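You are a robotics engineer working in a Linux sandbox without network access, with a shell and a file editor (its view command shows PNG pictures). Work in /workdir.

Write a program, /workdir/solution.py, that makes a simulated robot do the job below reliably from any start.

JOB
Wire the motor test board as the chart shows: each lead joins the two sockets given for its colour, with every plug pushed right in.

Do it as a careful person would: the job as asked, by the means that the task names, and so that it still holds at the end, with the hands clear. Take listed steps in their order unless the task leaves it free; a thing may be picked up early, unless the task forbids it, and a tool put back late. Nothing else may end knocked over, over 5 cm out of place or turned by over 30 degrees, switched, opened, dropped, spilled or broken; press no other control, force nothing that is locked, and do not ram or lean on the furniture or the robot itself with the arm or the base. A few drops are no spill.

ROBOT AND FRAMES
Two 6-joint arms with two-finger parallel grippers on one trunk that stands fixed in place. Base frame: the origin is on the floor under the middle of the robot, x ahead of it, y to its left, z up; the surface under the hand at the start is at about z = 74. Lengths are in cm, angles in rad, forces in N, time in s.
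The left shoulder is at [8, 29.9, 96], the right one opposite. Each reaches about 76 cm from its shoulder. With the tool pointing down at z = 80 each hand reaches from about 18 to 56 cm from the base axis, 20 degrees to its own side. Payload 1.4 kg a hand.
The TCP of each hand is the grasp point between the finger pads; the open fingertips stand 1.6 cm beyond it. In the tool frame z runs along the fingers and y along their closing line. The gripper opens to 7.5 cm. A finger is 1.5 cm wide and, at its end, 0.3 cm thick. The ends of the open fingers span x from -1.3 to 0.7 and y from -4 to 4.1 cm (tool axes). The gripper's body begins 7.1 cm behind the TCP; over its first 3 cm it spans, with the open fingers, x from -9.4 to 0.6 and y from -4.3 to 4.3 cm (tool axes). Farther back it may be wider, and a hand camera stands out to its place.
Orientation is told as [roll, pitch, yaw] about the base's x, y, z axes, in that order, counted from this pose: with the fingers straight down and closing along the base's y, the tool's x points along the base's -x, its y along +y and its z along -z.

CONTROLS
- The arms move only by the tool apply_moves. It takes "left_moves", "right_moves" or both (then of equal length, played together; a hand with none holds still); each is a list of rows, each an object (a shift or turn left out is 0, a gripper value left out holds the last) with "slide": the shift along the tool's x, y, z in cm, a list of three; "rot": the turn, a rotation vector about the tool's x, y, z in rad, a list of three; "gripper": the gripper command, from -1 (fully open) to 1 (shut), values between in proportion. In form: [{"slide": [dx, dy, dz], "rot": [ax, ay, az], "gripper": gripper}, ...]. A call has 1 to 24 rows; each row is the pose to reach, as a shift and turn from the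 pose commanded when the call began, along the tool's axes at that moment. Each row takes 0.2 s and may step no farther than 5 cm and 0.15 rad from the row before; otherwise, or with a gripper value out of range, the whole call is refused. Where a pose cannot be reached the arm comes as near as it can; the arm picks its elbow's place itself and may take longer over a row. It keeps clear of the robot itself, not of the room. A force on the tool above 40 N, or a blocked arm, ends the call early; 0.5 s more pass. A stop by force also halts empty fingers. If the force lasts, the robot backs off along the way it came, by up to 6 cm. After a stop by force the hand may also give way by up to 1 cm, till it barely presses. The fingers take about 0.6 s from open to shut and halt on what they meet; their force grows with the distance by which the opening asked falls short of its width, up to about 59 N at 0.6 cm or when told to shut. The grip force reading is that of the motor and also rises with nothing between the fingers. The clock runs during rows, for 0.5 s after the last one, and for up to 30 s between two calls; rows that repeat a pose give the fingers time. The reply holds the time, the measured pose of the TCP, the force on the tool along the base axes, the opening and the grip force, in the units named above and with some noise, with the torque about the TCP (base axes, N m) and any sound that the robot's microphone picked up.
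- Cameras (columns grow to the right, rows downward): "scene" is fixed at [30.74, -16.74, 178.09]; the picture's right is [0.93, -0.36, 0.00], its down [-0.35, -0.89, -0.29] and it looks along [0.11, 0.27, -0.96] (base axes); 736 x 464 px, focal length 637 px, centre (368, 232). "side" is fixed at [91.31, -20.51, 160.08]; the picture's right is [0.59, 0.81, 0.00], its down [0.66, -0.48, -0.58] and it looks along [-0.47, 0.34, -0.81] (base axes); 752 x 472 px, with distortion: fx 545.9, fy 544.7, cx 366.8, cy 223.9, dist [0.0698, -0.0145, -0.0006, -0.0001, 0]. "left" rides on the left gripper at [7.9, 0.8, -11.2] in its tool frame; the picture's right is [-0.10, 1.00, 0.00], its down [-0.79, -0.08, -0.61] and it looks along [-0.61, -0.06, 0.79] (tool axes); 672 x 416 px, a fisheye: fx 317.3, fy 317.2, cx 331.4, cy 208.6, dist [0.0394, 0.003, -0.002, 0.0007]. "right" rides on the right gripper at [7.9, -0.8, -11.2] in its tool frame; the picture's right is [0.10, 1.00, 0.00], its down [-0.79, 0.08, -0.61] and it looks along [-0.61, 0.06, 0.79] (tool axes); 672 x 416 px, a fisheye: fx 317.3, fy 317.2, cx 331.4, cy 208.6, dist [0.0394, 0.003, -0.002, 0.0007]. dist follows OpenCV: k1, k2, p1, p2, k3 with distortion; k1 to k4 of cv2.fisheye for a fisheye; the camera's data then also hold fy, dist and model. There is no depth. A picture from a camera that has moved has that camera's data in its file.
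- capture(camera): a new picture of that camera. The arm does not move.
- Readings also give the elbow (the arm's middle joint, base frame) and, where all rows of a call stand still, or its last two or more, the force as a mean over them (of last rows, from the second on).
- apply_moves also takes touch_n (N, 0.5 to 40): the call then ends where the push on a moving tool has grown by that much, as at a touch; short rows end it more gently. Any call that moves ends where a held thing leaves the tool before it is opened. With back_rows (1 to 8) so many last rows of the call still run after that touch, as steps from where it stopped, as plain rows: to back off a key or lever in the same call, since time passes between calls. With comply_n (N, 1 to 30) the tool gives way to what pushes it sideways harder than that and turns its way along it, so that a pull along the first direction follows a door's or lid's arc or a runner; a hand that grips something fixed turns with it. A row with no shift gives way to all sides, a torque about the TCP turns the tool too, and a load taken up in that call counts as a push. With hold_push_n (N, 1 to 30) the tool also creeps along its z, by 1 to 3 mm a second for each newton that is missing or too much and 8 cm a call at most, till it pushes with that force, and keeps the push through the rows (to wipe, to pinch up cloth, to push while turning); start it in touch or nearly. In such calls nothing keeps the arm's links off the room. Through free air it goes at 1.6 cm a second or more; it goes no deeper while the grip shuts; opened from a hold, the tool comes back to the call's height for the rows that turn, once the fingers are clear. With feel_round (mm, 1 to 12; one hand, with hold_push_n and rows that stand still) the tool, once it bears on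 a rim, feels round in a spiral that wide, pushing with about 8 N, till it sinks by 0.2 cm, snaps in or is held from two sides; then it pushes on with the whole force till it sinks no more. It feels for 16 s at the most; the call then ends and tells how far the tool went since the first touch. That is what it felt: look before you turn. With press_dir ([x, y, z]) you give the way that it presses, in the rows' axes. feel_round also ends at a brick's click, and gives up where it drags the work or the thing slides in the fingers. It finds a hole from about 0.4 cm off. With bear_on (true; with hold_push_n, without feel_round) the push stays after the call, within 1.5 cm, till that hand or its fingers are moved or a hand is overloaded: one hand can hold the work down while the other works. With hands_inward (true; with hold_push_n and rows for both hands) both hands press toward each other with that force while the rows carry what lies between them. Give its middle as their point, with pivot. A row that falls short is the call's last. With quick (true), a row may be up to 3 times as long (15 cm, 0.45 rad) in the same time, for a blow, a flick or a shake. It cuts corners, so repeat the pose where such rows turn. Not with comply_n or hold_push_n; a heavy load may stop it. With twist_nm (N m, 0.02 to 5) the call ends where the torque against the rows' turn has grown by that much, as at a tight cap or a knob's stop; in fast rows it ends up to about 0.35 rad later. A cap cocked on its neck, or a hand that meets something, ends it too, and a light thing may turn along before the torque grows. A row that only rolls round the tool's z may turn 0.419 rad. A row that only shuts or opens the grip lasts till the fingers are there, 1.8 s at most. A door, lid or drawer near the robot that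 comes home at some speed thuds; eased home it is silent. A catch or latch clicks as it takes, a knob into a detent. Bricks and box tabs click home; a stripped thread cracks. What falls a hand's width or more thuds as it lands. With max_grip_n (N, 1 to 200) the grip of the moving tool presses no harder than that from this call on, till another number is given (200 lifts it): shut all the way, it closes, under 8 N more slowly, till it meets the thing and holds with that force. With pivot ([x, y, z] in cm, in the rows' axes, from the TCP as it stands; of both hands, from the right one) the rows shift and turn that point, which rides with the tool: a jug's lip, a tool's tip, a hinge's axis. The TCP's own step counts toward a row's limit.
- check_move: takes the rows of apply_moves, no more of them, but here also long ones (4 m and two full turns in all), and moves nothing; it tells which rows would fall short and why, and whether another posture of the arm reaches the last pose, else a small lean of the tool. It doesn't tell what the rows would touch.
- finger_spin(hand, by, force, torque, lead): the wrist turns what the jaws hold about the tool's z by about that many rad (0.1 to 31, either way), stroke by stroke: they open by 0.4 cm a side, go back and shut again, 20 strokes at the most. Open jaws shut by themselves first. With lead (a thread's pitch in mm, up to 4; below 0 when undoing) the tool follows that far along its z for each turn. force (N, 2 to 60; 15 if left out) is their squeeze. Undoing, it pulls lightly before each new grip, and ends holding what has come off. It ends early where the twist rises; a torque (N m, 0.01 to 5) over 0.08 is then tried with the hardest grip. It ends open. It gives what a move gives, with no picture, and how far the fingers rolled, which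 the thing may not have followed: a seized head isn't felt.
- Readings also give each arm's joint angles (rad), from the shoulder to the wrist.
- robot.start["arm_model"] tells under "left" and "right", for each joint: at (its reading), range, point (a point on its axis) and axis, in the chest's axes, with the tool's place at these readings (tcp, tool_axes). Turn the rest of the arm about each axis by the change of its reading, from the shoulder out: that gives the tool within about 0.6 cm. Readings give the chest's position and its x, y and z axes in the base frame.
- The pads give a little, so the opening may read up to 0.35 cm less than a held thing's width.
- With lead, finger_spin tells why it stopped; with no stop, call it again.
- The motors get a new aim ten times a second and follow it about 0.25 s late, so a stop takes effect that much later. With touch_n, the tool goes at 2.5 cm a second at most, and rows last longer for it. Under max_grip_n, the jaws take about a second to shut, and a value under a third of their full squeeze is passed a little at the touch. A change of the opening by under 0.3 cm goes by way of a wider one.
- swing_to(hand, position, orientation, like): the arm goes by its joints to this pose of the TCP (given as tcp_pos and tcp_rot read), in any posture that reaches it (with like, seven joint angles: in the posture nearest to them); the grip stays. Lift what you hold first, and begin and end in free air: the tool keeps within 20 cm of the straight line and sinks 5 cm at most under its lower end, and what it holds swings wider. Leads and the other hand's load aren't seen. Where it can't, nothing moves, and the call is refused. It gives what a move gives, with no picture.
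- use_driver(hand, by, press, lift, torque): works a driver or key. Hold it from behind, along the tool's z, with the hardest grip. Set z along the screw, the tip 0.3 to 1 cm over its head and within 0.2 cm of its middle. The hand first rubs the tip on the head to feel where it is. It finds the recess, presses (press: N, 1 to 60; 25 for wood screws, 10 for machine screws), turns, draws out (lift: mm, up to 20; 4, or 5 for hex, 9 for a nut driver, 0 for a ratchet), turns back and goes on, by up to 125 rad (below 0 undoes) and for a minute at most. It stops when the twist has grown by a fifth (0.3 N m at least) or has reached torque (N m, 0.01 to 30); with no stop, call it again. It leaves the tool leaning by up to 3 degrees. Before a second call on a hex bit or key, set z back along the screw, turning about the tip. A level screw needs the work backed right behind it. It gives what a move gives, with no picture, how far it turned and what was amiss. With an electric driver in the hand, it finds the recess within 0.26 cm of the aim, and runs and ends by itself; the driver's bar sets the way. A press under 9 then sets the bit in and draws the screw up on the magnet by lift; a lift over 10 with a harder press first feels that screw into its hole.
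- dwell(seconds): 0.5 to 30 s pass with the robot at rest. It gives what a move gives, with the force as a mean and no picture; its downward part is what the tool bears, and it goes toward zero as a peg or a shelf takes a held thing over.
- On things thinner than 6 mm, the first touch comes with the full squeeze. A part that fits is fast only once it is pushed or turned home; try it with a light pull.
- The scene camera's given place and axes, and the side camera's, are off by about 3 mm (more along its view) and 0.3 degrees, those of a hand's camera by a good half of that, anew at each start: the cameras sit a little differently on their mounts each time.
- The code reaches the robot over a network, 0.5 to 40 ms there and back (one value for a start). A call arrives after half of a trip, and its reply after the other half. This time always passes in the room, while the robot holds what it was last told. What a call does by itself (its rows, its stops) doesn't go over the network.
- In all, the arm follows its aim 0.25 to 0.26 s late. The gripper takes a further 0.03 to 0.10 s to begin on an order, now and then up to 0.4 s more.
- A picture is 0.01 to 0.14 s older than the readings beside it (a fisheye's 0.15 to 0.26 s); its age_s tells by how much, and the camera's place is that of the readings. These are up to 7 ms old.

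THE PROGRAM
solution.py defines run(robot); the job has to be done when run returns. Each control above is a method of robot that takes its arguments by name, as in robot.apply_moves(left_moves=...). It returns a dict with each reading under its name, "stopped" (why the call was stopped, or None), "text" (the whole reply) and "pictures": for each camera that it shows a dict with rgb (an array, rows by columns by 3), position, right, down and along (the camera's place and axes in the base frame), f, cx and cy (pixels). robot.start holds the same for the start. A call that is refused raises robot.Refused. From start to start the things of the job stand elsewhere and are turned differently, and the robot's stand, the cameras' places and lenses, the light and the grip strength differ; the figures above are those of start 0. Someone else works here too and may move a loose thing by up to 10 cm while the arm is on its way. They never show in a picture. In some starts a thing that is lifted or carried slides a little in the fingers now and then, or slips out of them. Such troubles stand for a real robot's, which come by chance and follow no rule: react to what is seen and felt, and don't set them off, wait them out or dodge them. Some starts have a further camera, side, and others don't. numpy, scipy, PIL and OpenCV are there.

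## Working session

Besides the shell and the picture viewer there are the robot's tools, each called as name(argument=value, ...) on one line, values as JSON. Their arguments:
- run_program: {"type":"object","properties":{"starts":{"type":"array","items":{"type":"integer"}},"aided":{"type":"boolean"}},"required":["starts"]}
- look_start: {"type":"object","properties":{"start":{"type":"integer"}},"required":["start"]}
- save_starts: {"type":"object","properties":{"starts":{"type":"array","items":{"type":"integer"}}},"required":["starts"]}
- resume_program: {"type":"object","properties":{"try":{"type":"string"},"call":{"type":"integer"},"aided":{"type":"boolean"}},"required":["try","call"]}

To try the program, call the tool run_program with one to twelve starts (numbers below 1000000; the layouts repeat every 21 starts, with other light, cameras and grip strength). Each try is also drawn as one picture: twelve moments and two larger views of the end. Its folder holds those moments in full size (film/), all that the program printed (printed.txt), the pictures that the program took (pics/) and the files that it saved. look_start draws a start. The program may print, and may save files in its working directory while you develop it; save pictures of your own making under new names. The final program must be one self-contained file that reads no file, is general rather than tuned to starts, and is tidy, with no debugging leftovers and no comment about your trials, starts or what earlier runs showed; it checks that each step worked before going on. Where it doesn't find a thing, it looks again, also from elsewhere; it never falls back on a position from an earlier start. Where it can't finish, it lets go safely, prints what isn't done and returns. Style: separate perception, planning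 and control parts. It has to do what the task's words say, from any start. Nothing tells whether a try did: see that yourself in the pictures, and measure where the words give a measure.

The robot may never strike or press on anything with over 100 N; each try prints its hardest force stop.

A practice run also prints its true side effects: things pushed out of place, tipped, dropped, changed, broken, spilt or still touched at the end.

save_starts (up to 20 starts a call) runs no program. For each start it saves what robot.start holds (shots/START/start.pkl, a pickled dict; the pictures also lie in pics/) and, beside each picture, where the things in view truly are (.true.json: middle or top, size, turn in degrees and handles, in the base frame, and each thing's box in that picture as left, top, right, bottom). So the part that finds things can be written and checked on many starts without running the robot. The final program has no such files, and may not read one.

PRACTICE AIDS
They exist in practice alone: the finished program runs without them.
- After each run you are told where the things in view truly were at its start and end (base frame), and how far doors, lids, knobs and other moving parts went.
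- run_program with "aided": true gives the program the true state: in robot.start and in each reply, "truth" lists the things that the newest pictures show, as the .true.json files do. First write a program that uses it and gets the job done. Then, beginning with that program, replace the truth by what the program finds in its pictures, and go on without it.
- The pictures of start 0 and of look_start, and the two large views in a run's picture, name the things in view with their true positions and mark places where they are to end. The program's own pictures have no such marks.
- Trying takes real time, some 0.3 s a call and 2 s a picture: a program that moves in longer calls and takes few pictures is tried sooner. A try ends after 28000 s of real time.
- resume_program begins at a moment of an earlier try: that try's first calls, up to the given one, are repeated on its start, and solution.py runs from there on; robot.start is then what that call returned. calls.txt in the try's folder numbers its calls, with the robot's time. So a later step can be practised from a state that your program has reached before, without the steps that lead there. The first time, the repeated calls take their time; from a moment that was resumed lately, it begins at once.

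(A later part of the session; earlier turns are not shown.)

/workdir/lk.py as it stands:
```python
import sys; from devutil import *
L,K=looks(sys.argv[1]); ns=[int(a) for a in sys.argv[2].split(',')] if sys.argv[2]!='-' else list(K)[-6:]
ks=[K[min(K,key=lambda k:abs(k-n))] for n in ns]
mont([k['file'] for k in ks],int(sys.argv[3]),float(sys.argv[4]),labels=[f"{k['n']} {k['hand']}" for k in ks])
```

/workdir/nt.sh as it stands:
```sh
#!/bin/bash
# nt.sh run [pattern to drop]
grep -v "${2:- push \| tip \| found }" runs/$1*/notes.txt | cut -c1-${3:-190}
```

run_program(starts=[953,82,98,1482,1504,1526,1548,1570,1592,1614,1636,1658], aided=true)

```text
start 953: the program ran to its end; ended at 611 s after 421 calls; force stops 0; side effects: none; picture: runs/032_start953/film.png
truly, at the start (base frame, cm): blue test lead middle [19.0, 8.5, 74.3]; blue plug middle [18.2, 27.5, 74.6], turned -86.0 degrees; blue plug middle [19.6, -10.5, 74.6], turned -146.0 degrees; red test lead middle [23.3, 5.9, 74.3]; red plug middle [23.7, 24.9, 74.6], turned -3.0 degrees; red plug middle [22.8, -13.0, 74.6], turned -164.0 degrees; black test lead middle [28.9, 10.9, 74.4]; black plug middle [27.5, 29.8, 74.6], turned 8.0 degrees; black plug middle [32.2, -7.7, 74.6], turned 108.0 degrees; yellow test lead middle [30.6, 1.4, 74.3]; yellow plug middle [33.3, 20.2, 74.6], turned 81.0 degrees; yellow plug middle [27.8, -17.3, 74.6], turned 147.0 degrees; green test lead middle [33.1, 10.1, 74.3]; green plug middle [31.0, 29.0, 74.6], turned 71.0 degrees; green plug middle [35.0, -8.8, 74.6], turned -42.0 degrees; toggle switch middle [50.5, 6.5, 79.3], turned to -18.0 degrees (shut -18.0, open 18.0)
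truly, at the end (base frame, cm): blue test lead middle [45.7, -8.1, 89.1]; blue plug middle [44.5, -1.0, 79.1], turned 180.0 degrees; blue plug middle [44.5, -14.8, 79.1], turned 0.0 degrees; red test lead middle [45.5, 22.9, 89.3]; red plug middle [44.5, 27.8, 79.1], turned 180.0 degrees; red plug middle [44.5, 18.2, 79.1], turned 11.0 degrees; black test lead middle [45.9, 4.2, 88.3]; black plug middle [44.5, 14.0, 79.1], turned 179.0 degrees; black plug middle [44.5, -5.2, 79.1], turned 0.0 degrees; yellow test lead middle [45.9, 16.0, 88.9]; yellow plug middle [44.5, 23.6, 79.1], turned -177.0 degrees; yellow plug middle [44.5, 8.6, 79.1], turned 0.0 degrees; green test lead middle [45.6, -3.3, 88.9]; green plug middle [44.5, 4.4, 79.1], turned 179.0 degrees; green plug middle [44.5, -10.6, 79.1], turned 0.0 degrees; toggle switch middle [50.5, 6.5, 79.3], turned to -18.0 degrees (shut -18.0, open 18.0)
truly, parts that move: toggle switch turns from -18 (shut) to 18 (open) degrees: -18 at the start, -18 to -18 on the way, -18 at the end; brown mailer left inner wall turns from 90 (shut) to 0 (open) degrees: 0 at the start, 0 to 0 on the way, 0 at the end
Chart: red joins FUSE IN and BATTERY +
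Chart: yellow joins FUSE OUT and SWITCH IN
Chart: green joins SWITCH OUT and METER +
Chart: blue joins MOTOR + and METER -
Chart: black joins BATTERY - and MOTOR -
Setback: the left hand has no room to take the blue plug
Setback: the left hand has no room to take the blue plug
All five leads are wired.

start 82: the program ran to its end; ended at 1091 s after 747 calls; force stops 1, the hardest at 46 N; side effects: rig red lead is still touched; picture: runs/032_start82/film.png
truly, at the start (base frame, cm): blue test lead middle [24.4, 5.0, 74.3]; blue plug middle [24.0, 24.0, 74.6], turned -87.0 degrees; blue plug middle [24.6, -14.0, 74.6], turned -147.0 degrees; red test lead middle [28.1, 5.3, 74.3]; red plug middle [27.2, 24.3, 74.6], turned 1.0 degrees; red plug middle [28.8, -13.7, 74.6], turned -160.0 degrees; black test lead middle [31.6, 6.1, 74.3]; black plug middle [31.0, 25.1, 74.6], turned -60.0 degrees; black plug middle [32.0, -12.9, 74.6], turned -90.0 degrees; yellow test lead middle [35.2, 6.4, 74.3]; yellow plug middle [34.4, 25.3, 74.6], turned 22.0 degrees; yellow plug middle [35.8, -12.6, 74.6], turned 171.0 degrees; green test lead middle [41.7, -2.0, 74.3]; green plug middle [40.8, 16.9, 74.6], turned -59.0 degrees; green plug middle [42.4, -21.0, 74.6], turned -90.0 degrees; toggle switch middle [55.5, 1.5, 79.3], turned to -18.0 degrees (shut -18.0, open 18.0)
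truly, at the end (base frame, cm): blue test lead middle [51.1, -13.2, 89.0]; blue plug middle [49.5, -6.0, 79.1], turned 180.0 degrees; blue plug middle [49.5, -19.8, 79.1], turned 1.0 degrees; red test lead middle [34.3, 16.1, 105.2]; red plug middle [33.8, 19.8, 92.7], turned -163.0 degrees; red plug middle [32.0, 11.2, 99.7], turned 59.0 degrees; black test lead middle [50.8, -0.7, 88.3]; black plug middle [49.5, 9.0, 79.1], turned -180.0 degrees; black plug middle [49.5, -10.2, 79.1], turned 0.0 degrees; yellow test lead middle [50.8, 11.1, 88.9]; yellow plug middle [49.5, 18.6, 79.1], turned 180.0 degrees; yellow plug middle [49.5, 3.6, 79.1], turned 0.0 degrees; green test lead middle [50.7, -8.5, 88.9]; green plug middle [49.5, -0.6, 79.1], turned -180.0 degrees; green plug middle [49.5, -15.6, 79.1], turned 0.0 degrees; toggle switch middle [55.5, 1.5, 79.3], turned to -18.0 degrees (shut -18.0, open 18.0)
truly, parts that move: toggle switch turns from -18 (shut) to 18 (open) degrees: -18 at the start, -18 to -18 on the way, -18 at the end; brown mailer left inner wall turns from 90 (shut) to 0 (open) degrees: 0 at the start, 0 to 0 on the way, 0 at the end
Chart: red joins FUSE IN and BATTERY +
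Chart: yellow joins FUSE OUT and SWITCH IN
Chart: green joins SWITCH OUT and METER +
Chart: blue joins MOTOR + and METER -
Chart: black joins BATTERY - and MOTOR -
Setback: a move ended early (staged drop left)
Setback: a move ended early (staged drop left)
Setback: a move ended early (staged drop right)
Setback: a move ended early (staged drop right)
Setback: the right hand has no room to take the red plug
Setback: there is no free way for the hands
The red plug didn't snap into FUSE IN.
Setback: a move ended early (stopped in row 5 (left hand): the force on the tool passed its limit at 46 N (the readings are from after the stop); the commanded pose is now the measured one)
Setback: something held a hand back with 33 N
Setback: something held a hand back with 31 N
Giving up: there were too many setbacks
Setback: something held a hand back with 28 N
Not wired: red

start 98: the program ran to its end; ended at 950 s after 640 calls; force stops 0; side effects: none; picture: runs/032_start98/film.png
truly, at the start (base frame, cm): blue test lead middle [29.8, -9.0, 74.3]; blue plug middle [27.7, 9.9, 74.6], turned -82.0 degrees; blue plug middle [31.8, -27.9, 74.6], turned -142.0 degrees; red test lead middle [35.2, -15.8, 74.3]; red plug middle [33.2, 3.1, 74.6], turned 3.0 degrees; red plug middle [37.0, -34.7, 74.6], turned -155.0 degrees; black test lead middle [36.8, -2.4, 74.3]; black plug middle [36.5, 16.6, 74.6], turned -61.0 degrees; black plug middle [36.9, -21.4, 74.6], turned -91.0 degrees; yellow test lead middle [40.6, 0.1, 74.3]; yellow plug middle [39.6, 19.1, 74.6], turned 22.0 degrees; yellow plug middle [41.3, -18.9, 74.6], turned 171.0 degrees; green test lead middle [44.7, -0.1, 74.3]; green plug middle [44.8, 18.9, 74.6], turned -62.0 degrees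; green plug middle [44.4, -19.1, 74.6], turned -93.0 degrees; toggle switch middle [60.5, -3.5, 79.3], turned to -18.0 degrees (shut -18.0, open 18.0)
truly, at the end (base frame, cm): blue test lead middle [57.3, -17.7, 88.5]; blue plug middle [54.5, -11.0, 79.1], turned 179.0 degrees; blue plug middle [54.5, -24.8, 79.1], turned -1.0 degrees; red test lead middle [57.2, 12.5, 88.4]; red plug middle [54.5, 17.8, 79.1], turned -90.0 degrees; red plug middle [54.5, 8.2, 79.1], turned -89.0 degrees; black test lead middle [56.9, -5.5, 87.6]; black plug middle [54.5, 4.0, 79.1], turned -90.0 degrees; black plug middle [54.5, -15.2, 79.1], turned -90.0 degrees; yellow test lead middle [58.5, 6.0, 87.3]; yellow plug middle [54.5, 13.6, 79.1], turned -179.0 degrees; yellow plug middle [54.5, -1.4, 79.1], turned 0.0 degrees; green test lead middle [57.4, -14.9, 87.4]; green plug middle [54.5, -5.6, 79.1], turned 180.0 degrees; green plug middle [54.5, -20.6, 79.1], turned 0.0 degrees; toggle switch middle [60.5, -3.5, 79.3], turned to -18.0 degrees (shut -18.0, open 18.0)
truly, parts that move: toggle switch turns from -18 (shut) to 18 (open) degrees: -18 at the start, -18 to -18 on the way, -18 at the end; brown mailer left inner wall turns from 90 (shut) to 0 (open) degrees: 0 at the start, 0 to 0 on the way, 0 at the end
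Chart: red joins FUSE IN and BATTERY +
Chart: yellow joins FUSE OUT and SWITCH IN
Chart: green joins SWITCH OUT and METER +
Chart: blue joins MOTOR + and METER -
Chart: black joins BATTERY - and MOTOR -
Setback: a move ended early (staged drop right)
Setback: a move ended early (staged drop left)
Setback: a move ended early (staged drop right)
All five leads are wired.

start 1482: the program ran to its end; ended at 532 s after 370 calls; force stops 0; side effects: none; picture: runs/032_start1482/film.png
truly, at the start (base frame, cm): blue test lead middle [22.5, 3.9, 74.3]; blue plug middle [21.9, 22.8, 74.6], turned 61.0 degrees; blue plug middle [22.6, -15.1, 74.6], turned 88.0 degrees; red test lead middle [20.8, 11.8, 74.3]; red plug middle [18.9, 30.7, 74.6], turned -80.0 degrees; red plug middle [23.7, -6.9, 74.6], turned 104.0 degrees; black test lead middle [28.7, 8.2, 74.3]; black plug middle [27.9, 27.2, 74.6], turned -60.0 degrees; black plug middle [29.2, -10.8, 74.6], turned -90.0 degrees; yellow test lead middle [32.9, 8.2, 74.3]; yellow plug middle [33.1, 27.2, 74.6], turned 18.0 degrees; yellow plug middle [32.4, -10.8, 74.6], turned 167.0 degrees; green test lead middle [36.2, 7.6, 74.3]; green plug middle [36.4, 26.6, 74.6], turned -63.0 degrees; green plug middle [35.8, -11.4, 74.6], turned -93.0 degrees; toggle switch middle [50.5, 11.5, 79.3], turned to -18.0 degrees (shut -18.0, open 18.0)
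truly, at the end (base frame, cm): blue test lead middle [45.7, -3.1, 89.1]; blue plug middle [44.5, 4.0, 79.1], turned 180.0 degrees; blue plug middle [44.5, -9.8, 79.1], turned 0.0 degrees; red test lead middle [45.9, 28.0, 89.3]; red plug middle [44.5, 32.8, 79.1], turned 180.0 degrees; red plug middle [44.5, 23.2, 79.1], turned 30.0 degrees; black test lead middle [45.4, 9.3, 88.4]; black plug middle [44.5, 19.0, 79.1], turned 180.0 degrees; black plug middle [44.5, -0.2, 79.1], turned -1.0 degrees; yellow test lead middle [46.4, 21.0, 88.7]; yellow plug middle [44.5, 28.6, 79.1], turned 180.0 degrees; yellow plug middle [44.5, 13.6, 79.1], turned 10.0 degrees; green test lead middle [45.9, 1.7, 88.9]; green plug middle [44.5, 9.4, 79.1], turned 180.0 degrees; green plug middle [44.5, -5.6, 79.1], turned 0.0 degrees; toggle switch middle [50.5, 11.5, 79.3], turned to -18.0 degrees (shut -18.0, open 18.0)
truly, parts that move: toggle switch turns from -18 (shut) to 18 (open) degrees: -18 at the start, -18 to -18 on the way, -18 at the end; brown mailer left inner wall turns from 90 (shut) to 0 (open) degrees: 0 at the start, 0 to 0 on the way, 0 at the end
Chart: red joins FUSE IN and BATTERY +
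Chart: yellow joins FUSE OUT and SWITCH IN
Chart: green joins SWITCH OUT and METER +
Chart: blue joins MOTOR + and METER -
Chart: black joins BATTERY - and MOTOR -
All five leads are wired.

start 1504: the program ran to its end; ended at 567 s after 395 calls; force stops 0; side effects: none; picture: runs/032_start1504/film.png
truly, at the start (base frame, cm): blue test lead middle [27.4, -12.1, 74.4]; blue plug middle [31.4, 6.5, 74.6], turned -56.0 degrees; blue plug middle [22.7, -30.4, 74.6], turned 164.0 degrees; red test lead middle [27.4, -15.3, 74.4]; red plug middle [22.9, 3.1, 74.6], turned 9.0 degrees; red plug middle [31.7, -33.8, 74.6], turned -166.0 degrees; black test lead middle [27.9, -3.5, 74.4]; black plug middle [27.5, 15.4, 74.6], turned -29.0 degrees; black plug middle [27.6, -22.3, 74.7], turned 83.0 degrees; yellow test lead middle [33.4, 0.9, 74.3]; yellow plug middle [33.6, 19.9, 74.6], turned 22.0 degrees; yellow plug middle [32.9, -18.1, 74.6], turned 165.0 degrees; green test lead middle [37.6, -3.7, 74.3]; green plug middle [37.1, 15.3, 74.6], turned -61.0 degrees; green plug middle [37.9, -22.7, 74.6], turned -91.0 degrees; toggle switch middle [50.5, -3.5, 79.3], turned to -18.0 degrees (shut -18.0, open 18.0)
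truly, at the end (base frame, cm): blue test lead middle [46.5, -18.2, 88.8]; blue plug middle [44.5, -11.0, 79.1], turned 170.0 degrees; blue plug middle [44.5, -24.8, 79.1], turned 0.0 degrees; red test lead middle [45.4, 12.2, 89.3]; red plug middle [44.5, 17.8, 79.1], turned -180.0 degrees; red plug middle [44.5, 8.2, 79.1], turned 0.0 degrees; black test lead middle [44.8, -5.8, 88.5]; black plug middle [44.5, 4.0, 79.1], turned 180.0 degrees; black plug middle [44.5, -15.2, 79.1], turned 0.0 degrees; yellow test lead middle [45.8, 6.0, 88.9]; yellow plug middle [44.5, 13.6, 79.1], turned 180.0 degrees; yellow plug middle [44.5, -1.4, 79.1], turned 0.0 degrees; green test lead middle [46.5, -13.4, 88.7]; green plug middle [44.5, -5.6, 79.1], turned 179.0 degrees; green plug middle [44.5, -20.6, 79.1], turned 0.0 degrees; toggle switch middle [50.5, -3.5, 79.3], turned to -18.0 degrees (shut -18.0, open 18.0)
truly, parts that move: toggle switch turns from -18 (shut) to 18 (open) degrees: -18 at the start, -18 to -18 on the way, -18 at the end; brown mailer left inner wall turns from 90 (shut) to 0 (open) degrees: 0 at the start, 0 to 0 on the way, 0 at the end
Chart: red joins FUSE IN and BATTERY +
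Chart: yellow joins FUSE OUT and SWITCH IN
Chart: green joins SWITCH OUT and METER +
Chart: blue joins MOTOR + and METER -
Chart: black joins BATTERY - and MOTOR -
All five leads are wired.

start 1526: the program ran to its end; ended at 547 s after 377 calls; force stops 0; side effects: none; picture: runs/032_start1526/film.png
truly, at the start (base frame, cm): blue test lead middle [29.8, -9.0, 74.3]; blue plug middle [27.7, 9.9, 74.6], turned -82.0 degrees; blue plug middle [31.8, -27.9, 74.6], turned -142.0 degrees; red test lead middle [35.2, -15.8, 74.3]; red plug middle [33.2, 3.1, 74.6], turned 3.0 degrees; red plug middle [37.0, -34.7, 74.6], turned -155.0 degrees; black test lead middle [36.8, -2.4, 74.3]; black plug middle [36.5, 16.6, 74.6], turned -61.0 degrees; black plug middle [36.9, -21.4, 74.6], turned -91.0 degrees; yellow test lead middle [40.6, 0.1, 74.3]; yellow plug middle [39.6, 19.1, 74.6], turned 22.0 degrees; yellow plug middle [41.3, -18.9, 74.6], turned 171.0 degrees; green test lead middle [44.7, -0.1, 74.3]; green plug middle [44.8, 18.9, 74.6], turned -62.0 degrees; green plug middle [44.4, -19.1, 74.6], turned -93.0 degrees; toggle switch middle [60.5, -3.5, 79.3], turned to -18.0 degrees (shut -18.0, open 18.0)
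truly, at the end (base frame, cm): blue test lead middle [56.0, -18.2, 89.0]; blue plug middle [54.5, -11.0, 79.1], turned -180.0 degrees; blue plug middle [54.5, -24.8, 79.1], turned -1.0 degrees; red test lead middle [55.5, 12.1, 89.3]; red plug middle [54.5, 17.8, 79.1], turned 179.0 degrees; red plug middle [54.5, 8.2, 79.1], turned 0.0 degrees; black test lead middle [55.5, -5.7, 88.4]; black plug middle [54.5, 4.0, 79.1], turned 180.0 degrees; black plug middle [54.5, -15.2, 79.1], turned 0.0 degrees; yellow test lead middle [55.8, 6.0, 88.9]; yellow plug middle [54.5, 13.6, 79.1], turned -180.0 degrees; yellow plug middle [54.5, -1.4, 79.1], turned 0.0 degrees; green test lead middle [55.9, -13.3, 88.9]; green plug middle [54.5, -5.6, 79.1], turned 180.0 degrees; green plug middle [54.5, -20.6, 79.1], turned 0.0 degrees; toggle switch middle [60.5, -3.5, 79.3], turned to -18.0 degrees (shut -18.0, open 18.0)
truly, parts that move: toggle switch turns from -18 (shut) to 18 (open) degrees: -18 at the start, -18 to -18 on the way, -18 at the end; brown mailer left inner wall turns from 90 (shut) to 0 (open) degrees: 0 at the start, 0 to 0 on the way, 0 at the end
Chart: red joins FUSE IN and BATTERY +
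Chart: yellow joins FUSE OUT and SWITCH IN
Chart: green joins SWITCH OUT and METER +
Chart: blue joins MOTOR + and METER -
Chart: black joins BATTERY - and MOTOR -
All five leads are wired.

start 1548: the program ran to its end; ended at 539 s after 371 calls; force stops 0; side effects: none; picture: runs/032_start1548/film.png
truly, at the start (base frame, cm): blue test lead middle [30.7, -13.8, 74.3]; blue plug middle [30.2, 5.1, 74.6], turned -87.0 degrees; blue plug middle [30.9, -32.8, 74.6], turned -147.0 degrees; red test lead middle [34.7, -3.3, 74.3]; red plug middle [35.6, 15.7, 74.6], turned -5.0 degrees; red plug middle [33.5, -22.3, 74.6], turned -165.0 degrees; black test lead middle [38.5, -17.8, 74.3]; black plug middle [38.0, 1.2, 74.6], turned -61.0 degrees; black plug middle [38.7, -36.8, 74.6], turned -91.0 degrees; yellow test lead middle [45.2, -16.1, 74.3]; yellow plug middle [43.6, 2.7, 74.6], turned 152.0 degrees; yellow plug middle [48.7, -34.7, 74.6], turned 141.0 degrees; green test lead middle [47.1, -6.4, 74.3]; green plug middle [47.8, 12.6, 74.6], turned -176.0 degrees; green plug middle [46.1, -25.3, 74.6], turned 88.0 degrees; brown mailer left inner wall middle [41.3, -48.1, 74.1], turned to 0.0 degrees (shut 90.0, open 0.0)
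truly, at the end (base frame, cm): blue test lead middle [55.9, -23.2, 88.9]; blue plug middle [54.5, -16.0, 79.1], turned 179.0 degrees; blue plug middle [54.5, -29.8, 79.1], turned 0.0 degrees; red test lead middle [55.7, 7.7, 89.3]; red plug middle [54.5, 12.8, 79.1], turned 179.0 degrees; red plug middle [54.5, 3.2, 79.1], turned 0.0 degrees; black test lead middle [55.1, -11.0, 88.4]; black plug middle [54.5, -1.0, 79.1], turned 179.0 degrees; black plug middle [54.5, -20.2, 79.1], turned 0.0 degrees; yellow test lead middle [55.7, 0.6, 88.9]; yellow plug middle [54.5, 8.6, 79.1], turned -180.0 degrees; yellow plug middle [54.5, -6.4, 79.1], turned -1.0 degrees; green test lead middle [56.0, -18.7, 88.8]; green plug middle [54.5, -10.6, 79.1], turned -180.0 degrees; green plug middle [54.5, -25.6, 79.1], turned 0.0 degrees; toggle switch middle [60.5, -8.5, 79.3], turned to -18.0 degrees (shut -18.0, open 18.0)
truly, parts that move: brown mailer left inner wall turns from 90 (shut) to 0 (open) degrees: 0 at the start, 0 to 0 on the way, 0 at the end; toggle switch turns from -18 (shut) to 18 (open) degrees: -18 at the start, -18 to -18 on the way, -18 at the end
Chart: red joins FUSE IN and BATTERY +
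Chart: yellow joins FUSE OUT and SWITCH IN
Chart: green joins SWITCH OUT and METER +
Chart: blue joins MOTOR + and METER -
Chart: black joins BATTERY - and MOTOR -
All five leads are wired.

start 1570: the program ran to its end; ended at 525 s after 367 calls; force stops 0; side effects: none; picture: runs/032_start1570/film.png
truly, at the start (base frame, cm): blue test lead middle [30.2, 0.6, 74.3]; blue plug middle [26.2, 19.1, 74.6], turned -167.0 degrees; blue plug middle [34.1, -18.0, 74.6], turned 128.0 degrees; red test lead middle [32.0, 12.9, 74.3]; red plug middle [30.9, 31.8, 74.6], turned -4.0 degrees; red plug middle [29.7, -5.6, 74.6], turned 72.0 degrees; black test lead middle [34.0, 11.5, 74.3]; black plug middle [34.0, 30.5, 74.6], turned -43.0 degrees; black plug middle [33.6, -7.5, 74.6], turned -85.0 degrees; yellow test lead middle [38.3, 11.2, 74.3]; yellow plug middle [38.3, 30.2, 74.6], turned 19.0 degrees; yellow plug middle [38.2, -7.8, 74.6], turned 168.0 degrees; green test lead middle [42.6, 14.4, 74.3]; green plug middle [42.2, 33.4, 74.6], turned -61.0 degrees; green plug middle [42.8, -4.6, 74.6], turned -91.0 degrees; toggle switch middle [55.5, 11.5, 79.3], turned to -18.0 degrees (shut -18.0, open 18.0)
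truly, at the end (base frame, cm): blue test lead middle [51.5, -2.9, 88.9]; blue plug middle [49.5, 4.0, 79.1], turned 179.0 degrees; blue plug middle [49.5, -9.8, 79.1], turned 0.0 degrees; red test lead middle [50.8, 27.9, 89.3]; red plug middle [49.5, 32.8, 79.1], turned 179.0 degrees; red plug middle [49.5, 23.2, 79.1], turned 21.0 degrees; black test lead middle [51.1, 9.2, 88.3]; black plug middle [49.5, 19.0, 79.1], turned -180.0 degrees; black plug middle [49.5, -0.2, 79.1], turned 0.0 degrees; yellow test lead middle [51.3, 20.9, 88.8]; yellow plug middle [49.5, 28.6, 79.1], turned 180.0 degrees; yellow plug middle [49.5, 13.6, 79.1], turned 0.0 degrees; green test lead middle [51.5, 1.5, 88.7]; green plug middle [49.5, 9.4, 79.1], turned 179.0 degrees; green plug middle [49.5, -5.6, 79.1], turned 1.0 degrees; toggle switch middle [55.5, 11.5, 79.3], turned to -18.0 degrees (shut -18.0, open 18.0)
truly, parts that move: toggle switch turns from -18 (shut) to 18 (open) degrees: -18 at the start, -18 to -18 on the way, -18 at the end; brown mailer left inner wall turns from 90 (shut) to 0 (open) degrees: 0 at the start, 0 to 0 on the way, 0 at the end
Chart: red joins FUSE IN and BATTERY +
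Chart: yellow joins FUSE OUT and SWITCH IN
Chart: green joins SWITCH OUT and METER +
Chart: blue joins MOTOR + and METER -
Chart: black joins BATTERY - and MOTOR -
All five leads are wired.

start 1592: the program ran to its end; ended at 581 s after 410 calls; force stops 0; side effects: none; picture: runs/032_start1592/film.png
truly, at the start (base frame, cm): blue test lead middle [29.7, 4.3, 74.3]; blue plug middle [30.4, 23.3, 74.6], turned -90.0 degrees; blue plug middle [28.8, -14.7, 74.6], turned -150.0 degrees; red test lead middle [35.1, 1.8, 74.3]; red plug middle [34.9, 20.8, 74.6], turned -3.0 degrees; red plug middle [34.9, -17.2, 74.6], turned -160.0 degrees; black test lead middle [36.9, -6.3, 74.3]; black plug middle [38.2, 12.6, 74.6], turned -66.0 degrees; black plug middle [35.4, -25.3, 74.6], turned -96.0 degrees; yellow test lead middle [42.9, -4.3, 74.3]; yellow plug middle [42.4, 14.7, 74.6], turned 20.0 degrees; yellow plug middle [43.1, -23.3, 74.6], turned 169.0 degrees; green test lead middle [46.4, -1.6, 74.3]; green plug middle [46.4, 17.4, 74.6], turned -62.0 degrees; green plug middle [46.1, -20.6, 74.6], turned -92.0 degrees; toggle switch middle [60.5, 1.5, 79.3], turned to -18.0 degrees (shut -18.0, open 18.0)
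truly, at the end (base frame, cm): blue test lead middle [56.0, -13.1, 89.0]; blue plug middle [54.5, -6.0, 79.1], turned 180.0 degrees; blue plug middle [54.5, -19.8, 79.1], turned 0.0 degrees; red test lead middle [55.9, 17.6, 89.2]; red plug middle [54.5, 22.8, 79.1], turned 180.0 degrees; red plug middle [54.5, 13.2, 79.1], turned 1.0 degrees; black test lead middle [55.8, -0.8, 88.4]; black plug middle [54.5, 9.0, 79.1], turned 180.0 degrees; black plug middle [54.5, -10.2, 79.1], turned 0.0 degrees; yellow test lead middle [56.2, 10.9, 88.8]; yellow plug middle [54.5, 18.6, 79.1], turned 180.0 degrees; yellow plug middle [54.5, 3.6, 79.1], turned 0.0 degrees; green test lead middle [57.9, -8.2, 88.0]; green plug middle [54.5, -0.6, 79.1], turned 180.0 degrees; green plug middle [54.5, -15.6, 79.1], turned -1.0 degrees; toggle switch middle [60.5, 1.5, 79.3], turned to -18.0 degrees (shut -18.0, open 18.0)
truly, parts that move: toggle switch turns from -18 (shut) to 18 (open) degrees: -18 at the start, -18 to -18 on the way, -18 at the end; brown mailer left inner wall turns from 90 (shut) to 0 (open) degrees: 0 at the start, 0 to 0 on the way, 0 at the end
Chart: red joins FUSE IN and BATTERY +
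Chart: yellow joins FUSE OUT and SWITCH IN
Chart: green joins SWITCH OUT and METER +
Chart: blue joins MOTOR + and METER -
Chart: black joins BATTERY - and MOTOR -
All five leads are wired.

start 1614: the program ran to its end; ended at 530 s after 372 calls; force stops 0; side effects: none; picture: runs/032_start1614/film.png
truly, at the start (base frame, cm): blue test lead middle [28.5, -0.5, 74.3]; blue plug middle [27.2, 18.5, 74.6], turned -74.0 degrees; blue plug middle [29.6, -19.5, 74.6], turned -112.0 degrees; red test lead middle [25.3, 7.7, 74.3]; red plug middle [27.3, 26.6, 74.6], turned -80.0 degrees; red plug middle [23.4, -11.2, 74.6], turned -123.0 degrees; black test lead middle [36.3, -3.8, 74.3]; black plug middle [34.2, 15.0, 74.6], turned 166.0 degrees; black plug middle [37.5, -22.7, 74.6], turned -124.0 degrees; yellow test lead middle [36.9, 4.5, 74.4]; yellow plug middle [36.9, 23.4, 74.6], turned 73.0 degrees; yellow plug middle [35.4, -14.4, 74.6], turned 50.0 degrees; green test lead middle [41.1, 6.2, 74.3]; green plug middle [40.7, 25.2, 74.6], turned -61.0 degrees; green plug middle [41.3, -12.8, 74.6], turned -91.0 degrees; brown mailer left inner wall middle [36.3, -33.1, 74.1], turned to 0.0 degrees (shut 90.0, open 0.0)
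truly, at the end (base frame, cm): blue test lead middle [50.9, -8.0, 89.1]; blue plug middle [49.5, -1.0, 79.1], turned 179.0 degrees; blue plug middle [49.5, -14.8, 79.1], turned 0.0 degrees; red test lead middle [51.2, 22.9, 89.2]; red plug middle [49.5, 27.8, 79.1], turned 180.0 degrees; red plug middle [49.5, 18.2, 79.1], turned 10.0 degrees; black test lead middle [52.5, 4.4, 87.5]; black plug middle [49.5, 14.0, 79.1], turned 179.0 degrees; black plug middle [49.5, -5.2, 79.1], turned 0.0 degrees; yellow test lead middle [52.1, 16.3, 88.5]; yellow plug middle [49.5, 23.6, 79.1], turned 179.0 degrees; yellow plug middle [49.5, 8.6, 79.1], turned 1.0 degrees; green test lead middle [53.3, -3.3, 87.6]; green plug middle [49.5, 4.4, 79.1], turned 180.0 degrees; green plug middle [49.5, -10.6, 79.1], turned 0.0 degrees; toggle switch middle [55.5, 6.5, 79.3], turned to -18.0 degrees (shut -18.0, open 18.0)
truly, parts that move: brown mailer left inner wall turns from 90 (shut) to 0 (open) degrees: 0 at the start, 0 to 0 on the way, 0 at the end; toggle switch turns from -18 (shut) to 18 (open) degrees: -18 at the start, -18 to -18 on the way, -18 at the end
Chart: red joins FUSE IN and BATTERY +
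Chart: yellow joins FUSE OUT and SWITCH IN
Chart: green joins SWITCH OUT and METER +
Chart: blue joins MOTOR + and METER -
Chart: black joins BATTERY - and MOTOR -
All five leads are wired.

start 1636: the program ran to its end; ended at 546 s after 385 calls; force stops 0; side effects: none; picture: runs/032_start1636/film.png
truly, at the start (base frame, cm): blue test lead middle [24.4, 5.0, 74.3]; blue plug middle [24.0, 24.0, 74.6], turned -87.0 degrees; blue plug middle [24.6, -14.0, 74.6], turned -147.0 degrees; red test lead middle [28.1, 5.3, 74.3]; red plug middle [27.2, 24.3, 74.6], turned 1.0 degrees; red plug middle [28.8, -13.7, 74.6], turned -160.0 degrees; black test lead middle [31.6, 6.1, 74.3]; black plug middle [31.0, 25.1, 74.6], turned -60.0 degrees; black plug middle [32.0, -12.9, 74.6], turned -90.0 degrees; yellow test lead middle [35.2, 6.4, 74.3]; yellow plug middle [34.4, 25.3, 74.6], turned 22.0 degrees; yellow plug middle [35.8, -12.6, 74.6], turned 171.0 degrees; green test lead middle [41.7, -2.0, 74.3]; green plug middle [40.8, 16.9, 74.6], turned -59.0 degrees; green plug middle [42.4, -21.0, 74.6], turned -90.0 degrees; toggle switch middle [55.5, 1.5, 79.3], turned to -18.0 degrees (shut -18.0, open 18.0)
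truly, at the end (base frame, cm): blue test lead middle [51.0, -13.2, 89.0]; blue plug middle [49.5, -6.0, 79.1], turned 180.0 degrees; blue plug middle [49.5, -19.8, 79.1], turned 0.0 degrees; red test lead middle [50.8, 17.6, 89.2]; red plug middle [49.5, 22.8, 79.1], turned 180.0 degrees; red plug middle [49.5, 13.2, 79.1], turned 1.0 degrees; black test lead middle [50.8, -0.8, 88.3]; black plug middle [49.5, 9.0, 79.1], turned 180.0 degrees; black plug middle [49.5, -10.2, 79.1], turned 0.0 degrees; yellow test lead middle [51.1, 10.9, 88.8]; yellow plug middle [49.5, 18.6, 79.1], turned 180.0 degrees; yellow plug middle [49.5, 3.6, 79.1], turned 1.0 degrees; green test lead middle [52.0, -9.8, 82.6]; green plug middle [49.5, -0.6, 79.1], turned 179.0 degrees; green plug middle [49.5, -15.6, 79.1], turned 0.0 degrees; toggle switch middle [55.5, 1.5, 79.3], turned to -18.0 degrees (shut -18.0, open 18.0)
truly, parts that move: toggle switch turns from -18 (shut) to 18 (open) degrees: -18 at the start, -18 to -18 on the way, -18 at the end; brown mailer left inner wall turns from 90 (shut) to 0 (open) degrees: 0 at the start, 0 to 0 on the way, 0 at the end
Chart: red joins FUSE IN and BATTERY +
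Chart: yellow joins FUSE OUT and SWITCH IN
Chart: green joins SWITCH OUT and METER +
Chart: blue joins MOTOR + and METER -
Chart: black joins BATTERY - and MOTOR -
All five leads are wired.

start 1658: the program ran to its end; ended at 551 s after 388 calls; force stops 0; side effects: none; picture: runs/032_start1658/film.png
truly, at the start (base frame, cm): blue test lead middle [20.8, -1.2, 74.3]; blue plug middle [23.0, 17.6, 74.6], turned 129.0 degrees; blue plug middle [19.9, -20.0, 74.6], turned 35.0 degrees; red test lead middle [26.2, 6.8, 74.3]; red plug middle [25.6, 25.7, 74.6], turned -14.0 degrees; red plug middle [23.6, -11.8, 74.6], turned -120.0 degrees; black test lead middle [29.8, 7.7, 74.3]; black plug middle [30.0, 26.7, 74.6], turned -63.0 degrees; black plug middle [29.4, -11.3, 74.6], turned -93.0 degrees; yellow test lead middle [32.1, -0.1, 74.3]; yellow plug middle [32.7, 18.9, 74.6], turned 13.0 degrees; yellow plug middle [31.2, -19.1, 74.6], turned 169.0 degrees; green test lead middle [38.9, -0.2, 74.3]; green plug middle [37.4, 18.8, 74.6], turned -58.0 degrees; green plug middle [40.2, -19.1, 74.6], turned -88.0 degrees; toggle switch middle [50.5, 11.5, 79.3], turned to -18.0 degrees (shut -18.0, open 18.0)
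truly, at the end (base frame, cm): blue test lead middle [45.4, -2.9, 89.1]; blue plug middle [44.5, 4.0, 79.1], turned 179.0 degrees; blue plug middle [44.5, -9.8, 79.1], turned 0.0 degrees; red test lead middle [45.7, 28.1, 89.3]; red plug middle [44.5, 32.8, 79.1], turned 179.0 degrees; red plug middle [44.5, 23.2, 79.1], turned 30.0 degrees; black test lead middle [45.6, 9.2, 88.4]; black plug middle [44.5, 19.0, 79.1], turned 180.0 degrees; black plug middle [44.5, -0.2, 79.1], turned 0.0 degrees; yellow test lead middle [46.2, 21.1, 88.8]; yellow plug middle [44.5, 28.6, 79.1], turned -180.0 degrees; yellow plug middle [44.5, 13.6, 79.1], turned 10.0 degrees; green test lead middle [45.5, 1.2, 88.9]; green plug middle [44.5, 9.4, 79.1], turned -180.0 degrees; green plug middle [44.5, -5.6, 79.1], turned -1.0 degrees; toggle switch middle [50.5, 11.5, 79.3], turned to -18.0 degrees (shut -18.0, open 18.0)
truly, parts that move: toggle switch turns from -18 (shut) to 18 (open) degrees: -18 at the start, -18 to -18 on the way, -18 at the end; brown mailer left inner wall turns from 90 (shut) to 0 (open) degrees: 0 at the start, 0 to 0 on the way, 0 at the end
Chart: red joins FUSE IN and BATTERY +
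Chart: yellow joins FUSE OUT and SWITCH IN
Chart: green joins SWITCH OUT and METER +
Chart: blue joins MOTOR + and METER -
Chart: black joins BATTERY - and MOTOR -
All five leads are wired.
```

```bash
cd /workdir; ./nt.sh 032_start82 " push \| tip \| look \| close \| found " 200 | awk -F'[][ ]' '$2>=380' | grep -v checkpoint | head -120
```

```text
[393 t591 r1306] next picks={'left': 'green', 'right': 'green'} place=None
[397 t599 r1315] grasp grasp=[ 30  10 -16] error=[ 0.01 -0.09  0.05 -0.   -0.    0.  ]
[398 t600 r1318] held opening=1.1 centre=[-0.13  0.11  1.62] axis=[0.83 0.16 0.53]
[403 t609 r1338] grasp grasp=[30 10  0] error=[ 0.07  0.02  0.16 -0.    0.   -0.  ]
[404 t610 r1341] held opening=1.11 centre=[-0.06  0.14  1.44] axis=[0.85 0.17 0.5 ]
[408 t615 r1360] inhand left s=0.57 parts=[0.55 0.6 ] dtip=[ 0.66 -0.08  0.14] tip=[ 3.15 -0.08  3.43] pitch=32.24 tilt=0.86 truth=(array([ 0.18, -0.41, -0.04]), 2)
[430 t643 r1446] SEAT 5 green truth=([49.5, -0.6, 79.1], 1)
[434 t652 r1474] inhand right s=0.55 parts=[0.59 0.51] dtip=[-0.01 -0.1  -0.1 ] tip=[ 2.61 -0.1   2.91] pitch=30.38 tilt=0.51 truth=(array([ 0.1 , -0.38, -0.07]), 1)
[453 t676 r1533] SEAT 8 green truth=([49.5, -15.6, 79.1], 0)
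[459 t684 r1550] next picks={'left': 'red'} place=(array([37.66, 19.13, 74.6 ]), array([0., 1., 0.]))
[463 t692 r1563] grasp grasp=[30  0  0] error=[ 0.02 -0.01  0.    0.   -0.   -0.  ]
[464 t693 r1566] held opening=1.53 centre=[ 0.22 -0.09  1.41] axis=[ 0.87 -0.    0.5 ]
[475 t707 r1611] next picks={'right': 'red'} place=(array([ 31.64, -16.87,  74.6 ]), array([-0., -1.,  0.]))
[480 t718 r1628] grasp grasp=[30  0  0]B error=[ 0.02 -0.07  0.15 -0.01  0.    0.  ]
[481 t720 r1631] held opening=1.11 centre=[-0.07  0.11  1.45] axis=[-0.86 -0.   -0.51]
[493 t740 r1685] next picks={'right': 'red'} place=(array([ 31.64, -16.87,  74.6 ]), array([-0., -1.,  0.]))
[498 t749 r1705] grasp grasp=[26  0  0]B error=[-0.08 -0.04  0.16 -0.    0.   -0.01]
[499 t750 r1708] held opening=1.09 centre=[-0.09 -0.06  1.36] axis=[-0.9   0.01 -0.44]
[510 t766 r1758] next picks={'left': 'red', 'right': 'red'} place=None
[515 t777 r1773] grasp grasp=[30  0  0] error=[-0.02 -0.05  0.02 -0.    0.   -0.  ]
[516 t778 r1775] held opening=1.13 centre=[ 0.1  -0.04  1.37] axis=[ 0.87 -0.    0.5 ]
[522 t790 r1813] TROUBLE what=the right hand has no room to take the red plug
[534 t810 r1866] next picks={'left': 'red', 'right': 'red'} place=None
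[541 t823 r1882] grasp grasp=[30  0  0] error=[ 0.05 -0.05 -0.07 -0.   -0.   -0.  ]
[542 t824 r1885] held opening=1.11 centre=[ 0.16 -0.02  1.24] axis=[ 0.86 -0.    0.5 ]
[543 t825 r1890] TROUBLE what=there is no free way for the hands
[554 t840 r1920] next picks={'left': 'red'} place=(array([37.66, 19.13, 74.6 ]), array([0., 1., 0.]))
[560 t852 r1931] grasp grasp=[30  0  0] error=[ 0.03 -0.07  0.01 -0.   -0.01 -0.  ]
[561 t853 r1932] held opening=1.09 centre=[ 0.09 -0.07  1.29] axis=[ 0.87 -0.    0.5 ]
[572 t867 r1958] next picks={'left': 'red', 'right': 'red'} place=None
[576 t876 r1966] grasp grasp=[30  0  0] error=[ 0.04  0.05  0.1  -0.   -0.   -0.  ]
[577 t877 r1967] held opening=1.1 centre=[-0.01 -0.03  1.28] axis=[ 0.87 -0.    0.5 ]
[583 t885 r1983] grasp grasp=[ 30 -10   0] error=[ 0.02 -0.    0.14  0.   -0.   -0.  ]
[584 t886 r1985] held opening=1.09 centre=[-0.02 -0.18  1.41] axis=[ 0.85 -0.18  0.5 ]
[589 t894 r2013] inhand left s=0.56 parts=[0.46 0.67] dtip=[ 0.14 -0.06 -0.15] tip=[ 2.81 -0.06  2.68] pitch=29.43 tilt=1.11 truth=(array([ 0.14, -0.38, -0.05]), 3)
[590 t898 r2021] travel force f=[4.54 2.82]
[705 t1032 r2447] inhand left s=0.56 parts=[0.44 0.71] dtip=[-0.04 -0.02 -0.01] tip=[ 2.77 -0.08  2.67] pitch=29.17 tilt=0.7 truth=(array([ 0.18, -0.41,  0.  ]), 2)
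[739 t1074 r2575] TROUBLE what=a move ended early (stopped in row 5 (left hand): the force on the tool passed its limit at 46 N (the readings are from after the stop); the commanded pose is now the me
[740 t1076 r2580] travel force f=[33.21  4.97]
[741 t1078 r2586] TROUBLE what=something held a hand back with 33 N
[742 t1079 r2592] travel force f=[31.36  5.64]
[743 t1081 r2597] TROUBLE what=something held a hand back with 31 N
[744 t1083 r2602] travel force f=[27.56  4.96]
[747 t1091 r2621] end
```

View /workdir/runs/032_start82/film.png

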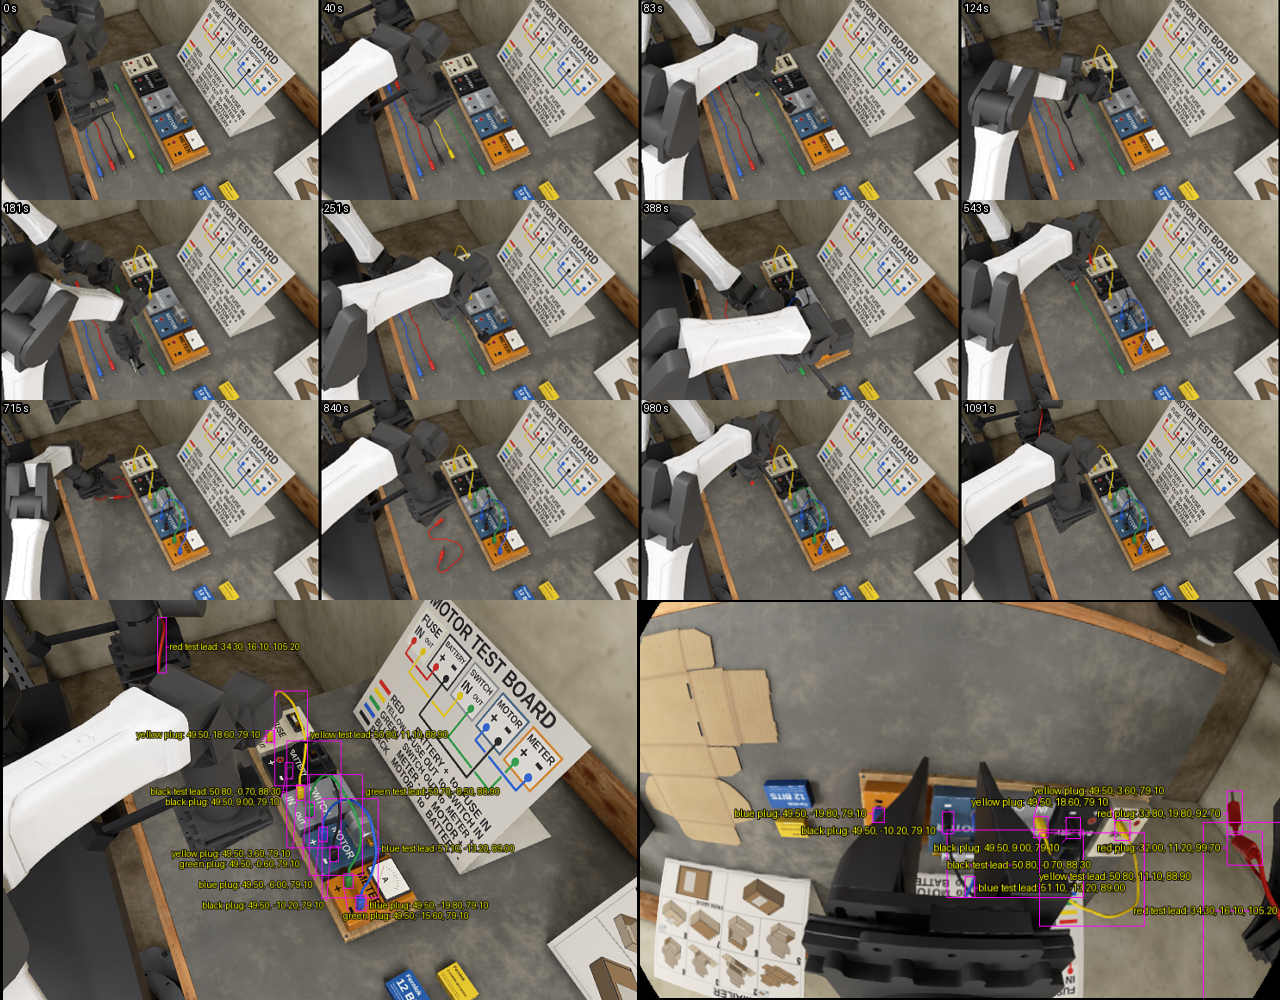

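```bash
cd /workdir; python3 lk.py 032_start82 571,572,574,580,588,589,592,704,705 3 0.8; ./nt.sh 032_start82 " look \| close \| found " 170 | awk -F'[][ ]' '$2>=589 && $2<=740' | awk 'NR<30 || NR>130' | head -75
```

```text
[589 t894 r2013] inhand left s=0.56 parts=[0.46 0.67] dtip=[ 0.14 -0.06 -0.15] tip=[ 2.81 -0.06  2.68] pitch=29.43 tilt=1.11 truth=(array([ 0.14, -0.38, -0.05]), 3)
[590 t898 r2021] travel force f=[4.54 2.82]
[596 t902 r2040] tip 0 est=[-0.01 -0.08  0.71] truth=([49.4, 22.7, 81.5], 2)
[598 t905 r2048] tip 0 est=[-0.09  0.08  0.18] truth=([49.4, 22.8, 80.9], 2)
[599 t906 r2053] push F=[-2.5 -6.2  2.2] felt=[0.3 5.9 2.2] tip=[ 0.12  0.36 -0.14] rot=[ 0.6 -0.6  0.8] heard= truth=([49.5, 22.8, 80.6], 1)
[600 t907 r2057] push F=[-3.6 -8.9  3.3] felt=[-0.5  3.9  3.3] tip=[ 0.23  0.45 -0.18] rot=[ 0.3 -0.8  0.6] heard= truth=([49.6, 22.9, 80.5], 1)
[605 t913 r2071] tip 0 est=[-0.38 -0.01  0.2 ] truth=([49.1, 22.8, 80.9], 5)
[606 t914 r2074] push F=[-0.4  0.3  1.9] felt=[-0.8  1.   1.9] tip=[-0.3  -0.03 -0.02] rot=[ 5.5 -1.5  7. ] heard= truth=([49.1, 22.7, 80.7], 5)
[607 t915 r2077] push F=[ 1.2 -3.1  1.1] felt=[1.9 2.9 1.1] tip=[-0.3   0.21  0.03] rot=[ 3.1 -1.5  4.2] heard= truth=([49.1, 22.8, 80.7], 3)
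[608 t917 r2081] push F=[-1.8 -5.4  3.8] felt=[-0.7  3.9  3.8] tip=[-0.21  0.42  0.01] rot=[ 2.2 -1.1  2.3] heard= truth=([49.1, 22.9, 80.7], 2)
[612 t921 r2093] tip 0 est=[0.23 0.02 0.17] truth=([49.7, 22.8, 80.9], 6)
[613 t922 r2096] push F=[-1.   0.   3.1] felt=[-1.3  0.6  3.1] tip=[ 0.43  0.1  -0.01] rot=[ 6.1 -1.8  6.4] heard= truth=([49.8, 22.7, 80.7], 6)
[616 t926 r2103] tip 0 est=[-0.13  0.23  0.22] truth=([49.3, 23.0, 80.9], 7)
[617 t927 r2106] push F=[-1.5  0.5  2.5] felt=[-1.3 -0.1  2.5] tip=[0.1  0.25 0.  ] rot=[ 6.4 -3.3  7.4] heard= truth=([49.4, 23.0, 80.7], 7)
[618 t928 r2110] push F=[-0.2 -2.4  2.1] felt=[0.9 3.2 2.1] tip=[-0.1   0.28  0.01] rot=[ 3.3 -2.1  4. ] heard= truth=([49.2, 22.9, 80.7], 3)
[619 t929 r2113] push F=[-2.8 -5.4  3.7] felt=[-0.2  4.   3.7] tip=[-0.05  0.49 -0.01] rot=[ 2.4 -1.3  2.3] heard= truth=([49.3, 22.9, 80.7], 2)
[623 t934 r2126] tip 0 est=[-0.06 -0.16  0.15] truth=([49.4, 22.6, 80.9], 7)
[624 t935 r2131] push F=[0.  0.2 1.2] felt=[-0.7  0.4  1.2] tip=[-0.04 -0.18 -0.17] rot=[ 6.5 -0.5  6.4] heard= truth=([49.5, 22.6, 80.6], 7)
[625 t937 r2135] push F=[ 1.7 -2.3  0.6] felt=[1.7 2.1 0.6] tip=[ 0.06 -0.03 -0.13] rot=[ 3.9 -1.2  3.9] heard= truth=([49.4, 22.6, 80.6], 4)
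[626 t938 r2139] push F=[ 1.5 -4.8  0. ] felt=[2.7 3.9 0. ] tip=[ 0.02  0.19 -0.12] rot=[ 2.4 -0.8  2.1] heard= truth=([49.4, 22.7, 80.6], 2)
[627 t939 r2142] push F=[-0.3 -8.6  0.8] felt=[1.3 2.3 0.8] tip=[ 0.12  0.33 -0.17] rot=[ 1.6 -0.9  1.3] heard= truth=([49.5, 22.8, 80.6], 2)
[628 t940 r2146] push F=[-3.8 -9.2  3.6] felt=[-1.   2.9  3.6] tip=[ 0.19  0.47 -0.19] rot=[ 1.1 -0.8  1.3] heard= truth=([49.5, 22.9, 80.5], 1)
[631 t944 r2155] tip 0 est=[-0.39  0.28  0.18] truth=([49.1, 23.0, 80.9], 6)
[632 t945 r2159] push F=[-1.4 -0.2  3.2] felt=[-1.6  0.4  3.2] tip=[-0.19  0.28 -0.01] rot=[ 6.  -1.1  6.6] heard= truth=([49.2, 23.0, 80.7], 6)
[636 t949 r2170] tip 0 est=[-0.34 -0.23  0.25] truth=([49.1, 22.5, 80.9], 7)
[637 t950 r2173] push F=[0.4 0.3 2. ] felt=[-0.   0.4  2. ] tip=[-0.06 -0.27 -0.03] rot=[ 6.4 -2.7  7.4] heard= truth=([49.3, 22.4, 80.6], 7)
[638 t952 r2177] push F=[ 0.9 -2.   0.5] felt=[1.7 2.9 0.5] tip=[-0.18 -0.1   0.  ] rot=[ 3.5 -1.8  4.6] heard= truth=([49.2, 22.5, 80.7], 3)
[639 t953 r2181] push F=[-1.7 -4.8  3. ] felt=[0.3 3.2 3. ] tip=[-0.12  0.05  0.05] rot=[ 2.5 -1.4  2.7] heard= truth=([49.2, 22.6, 80.7], 2)
[643 t957 r2195] tip 0 est=[0.24 0.23 0.21] truth=([49.7, 22.9, 80.9], 5)
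```

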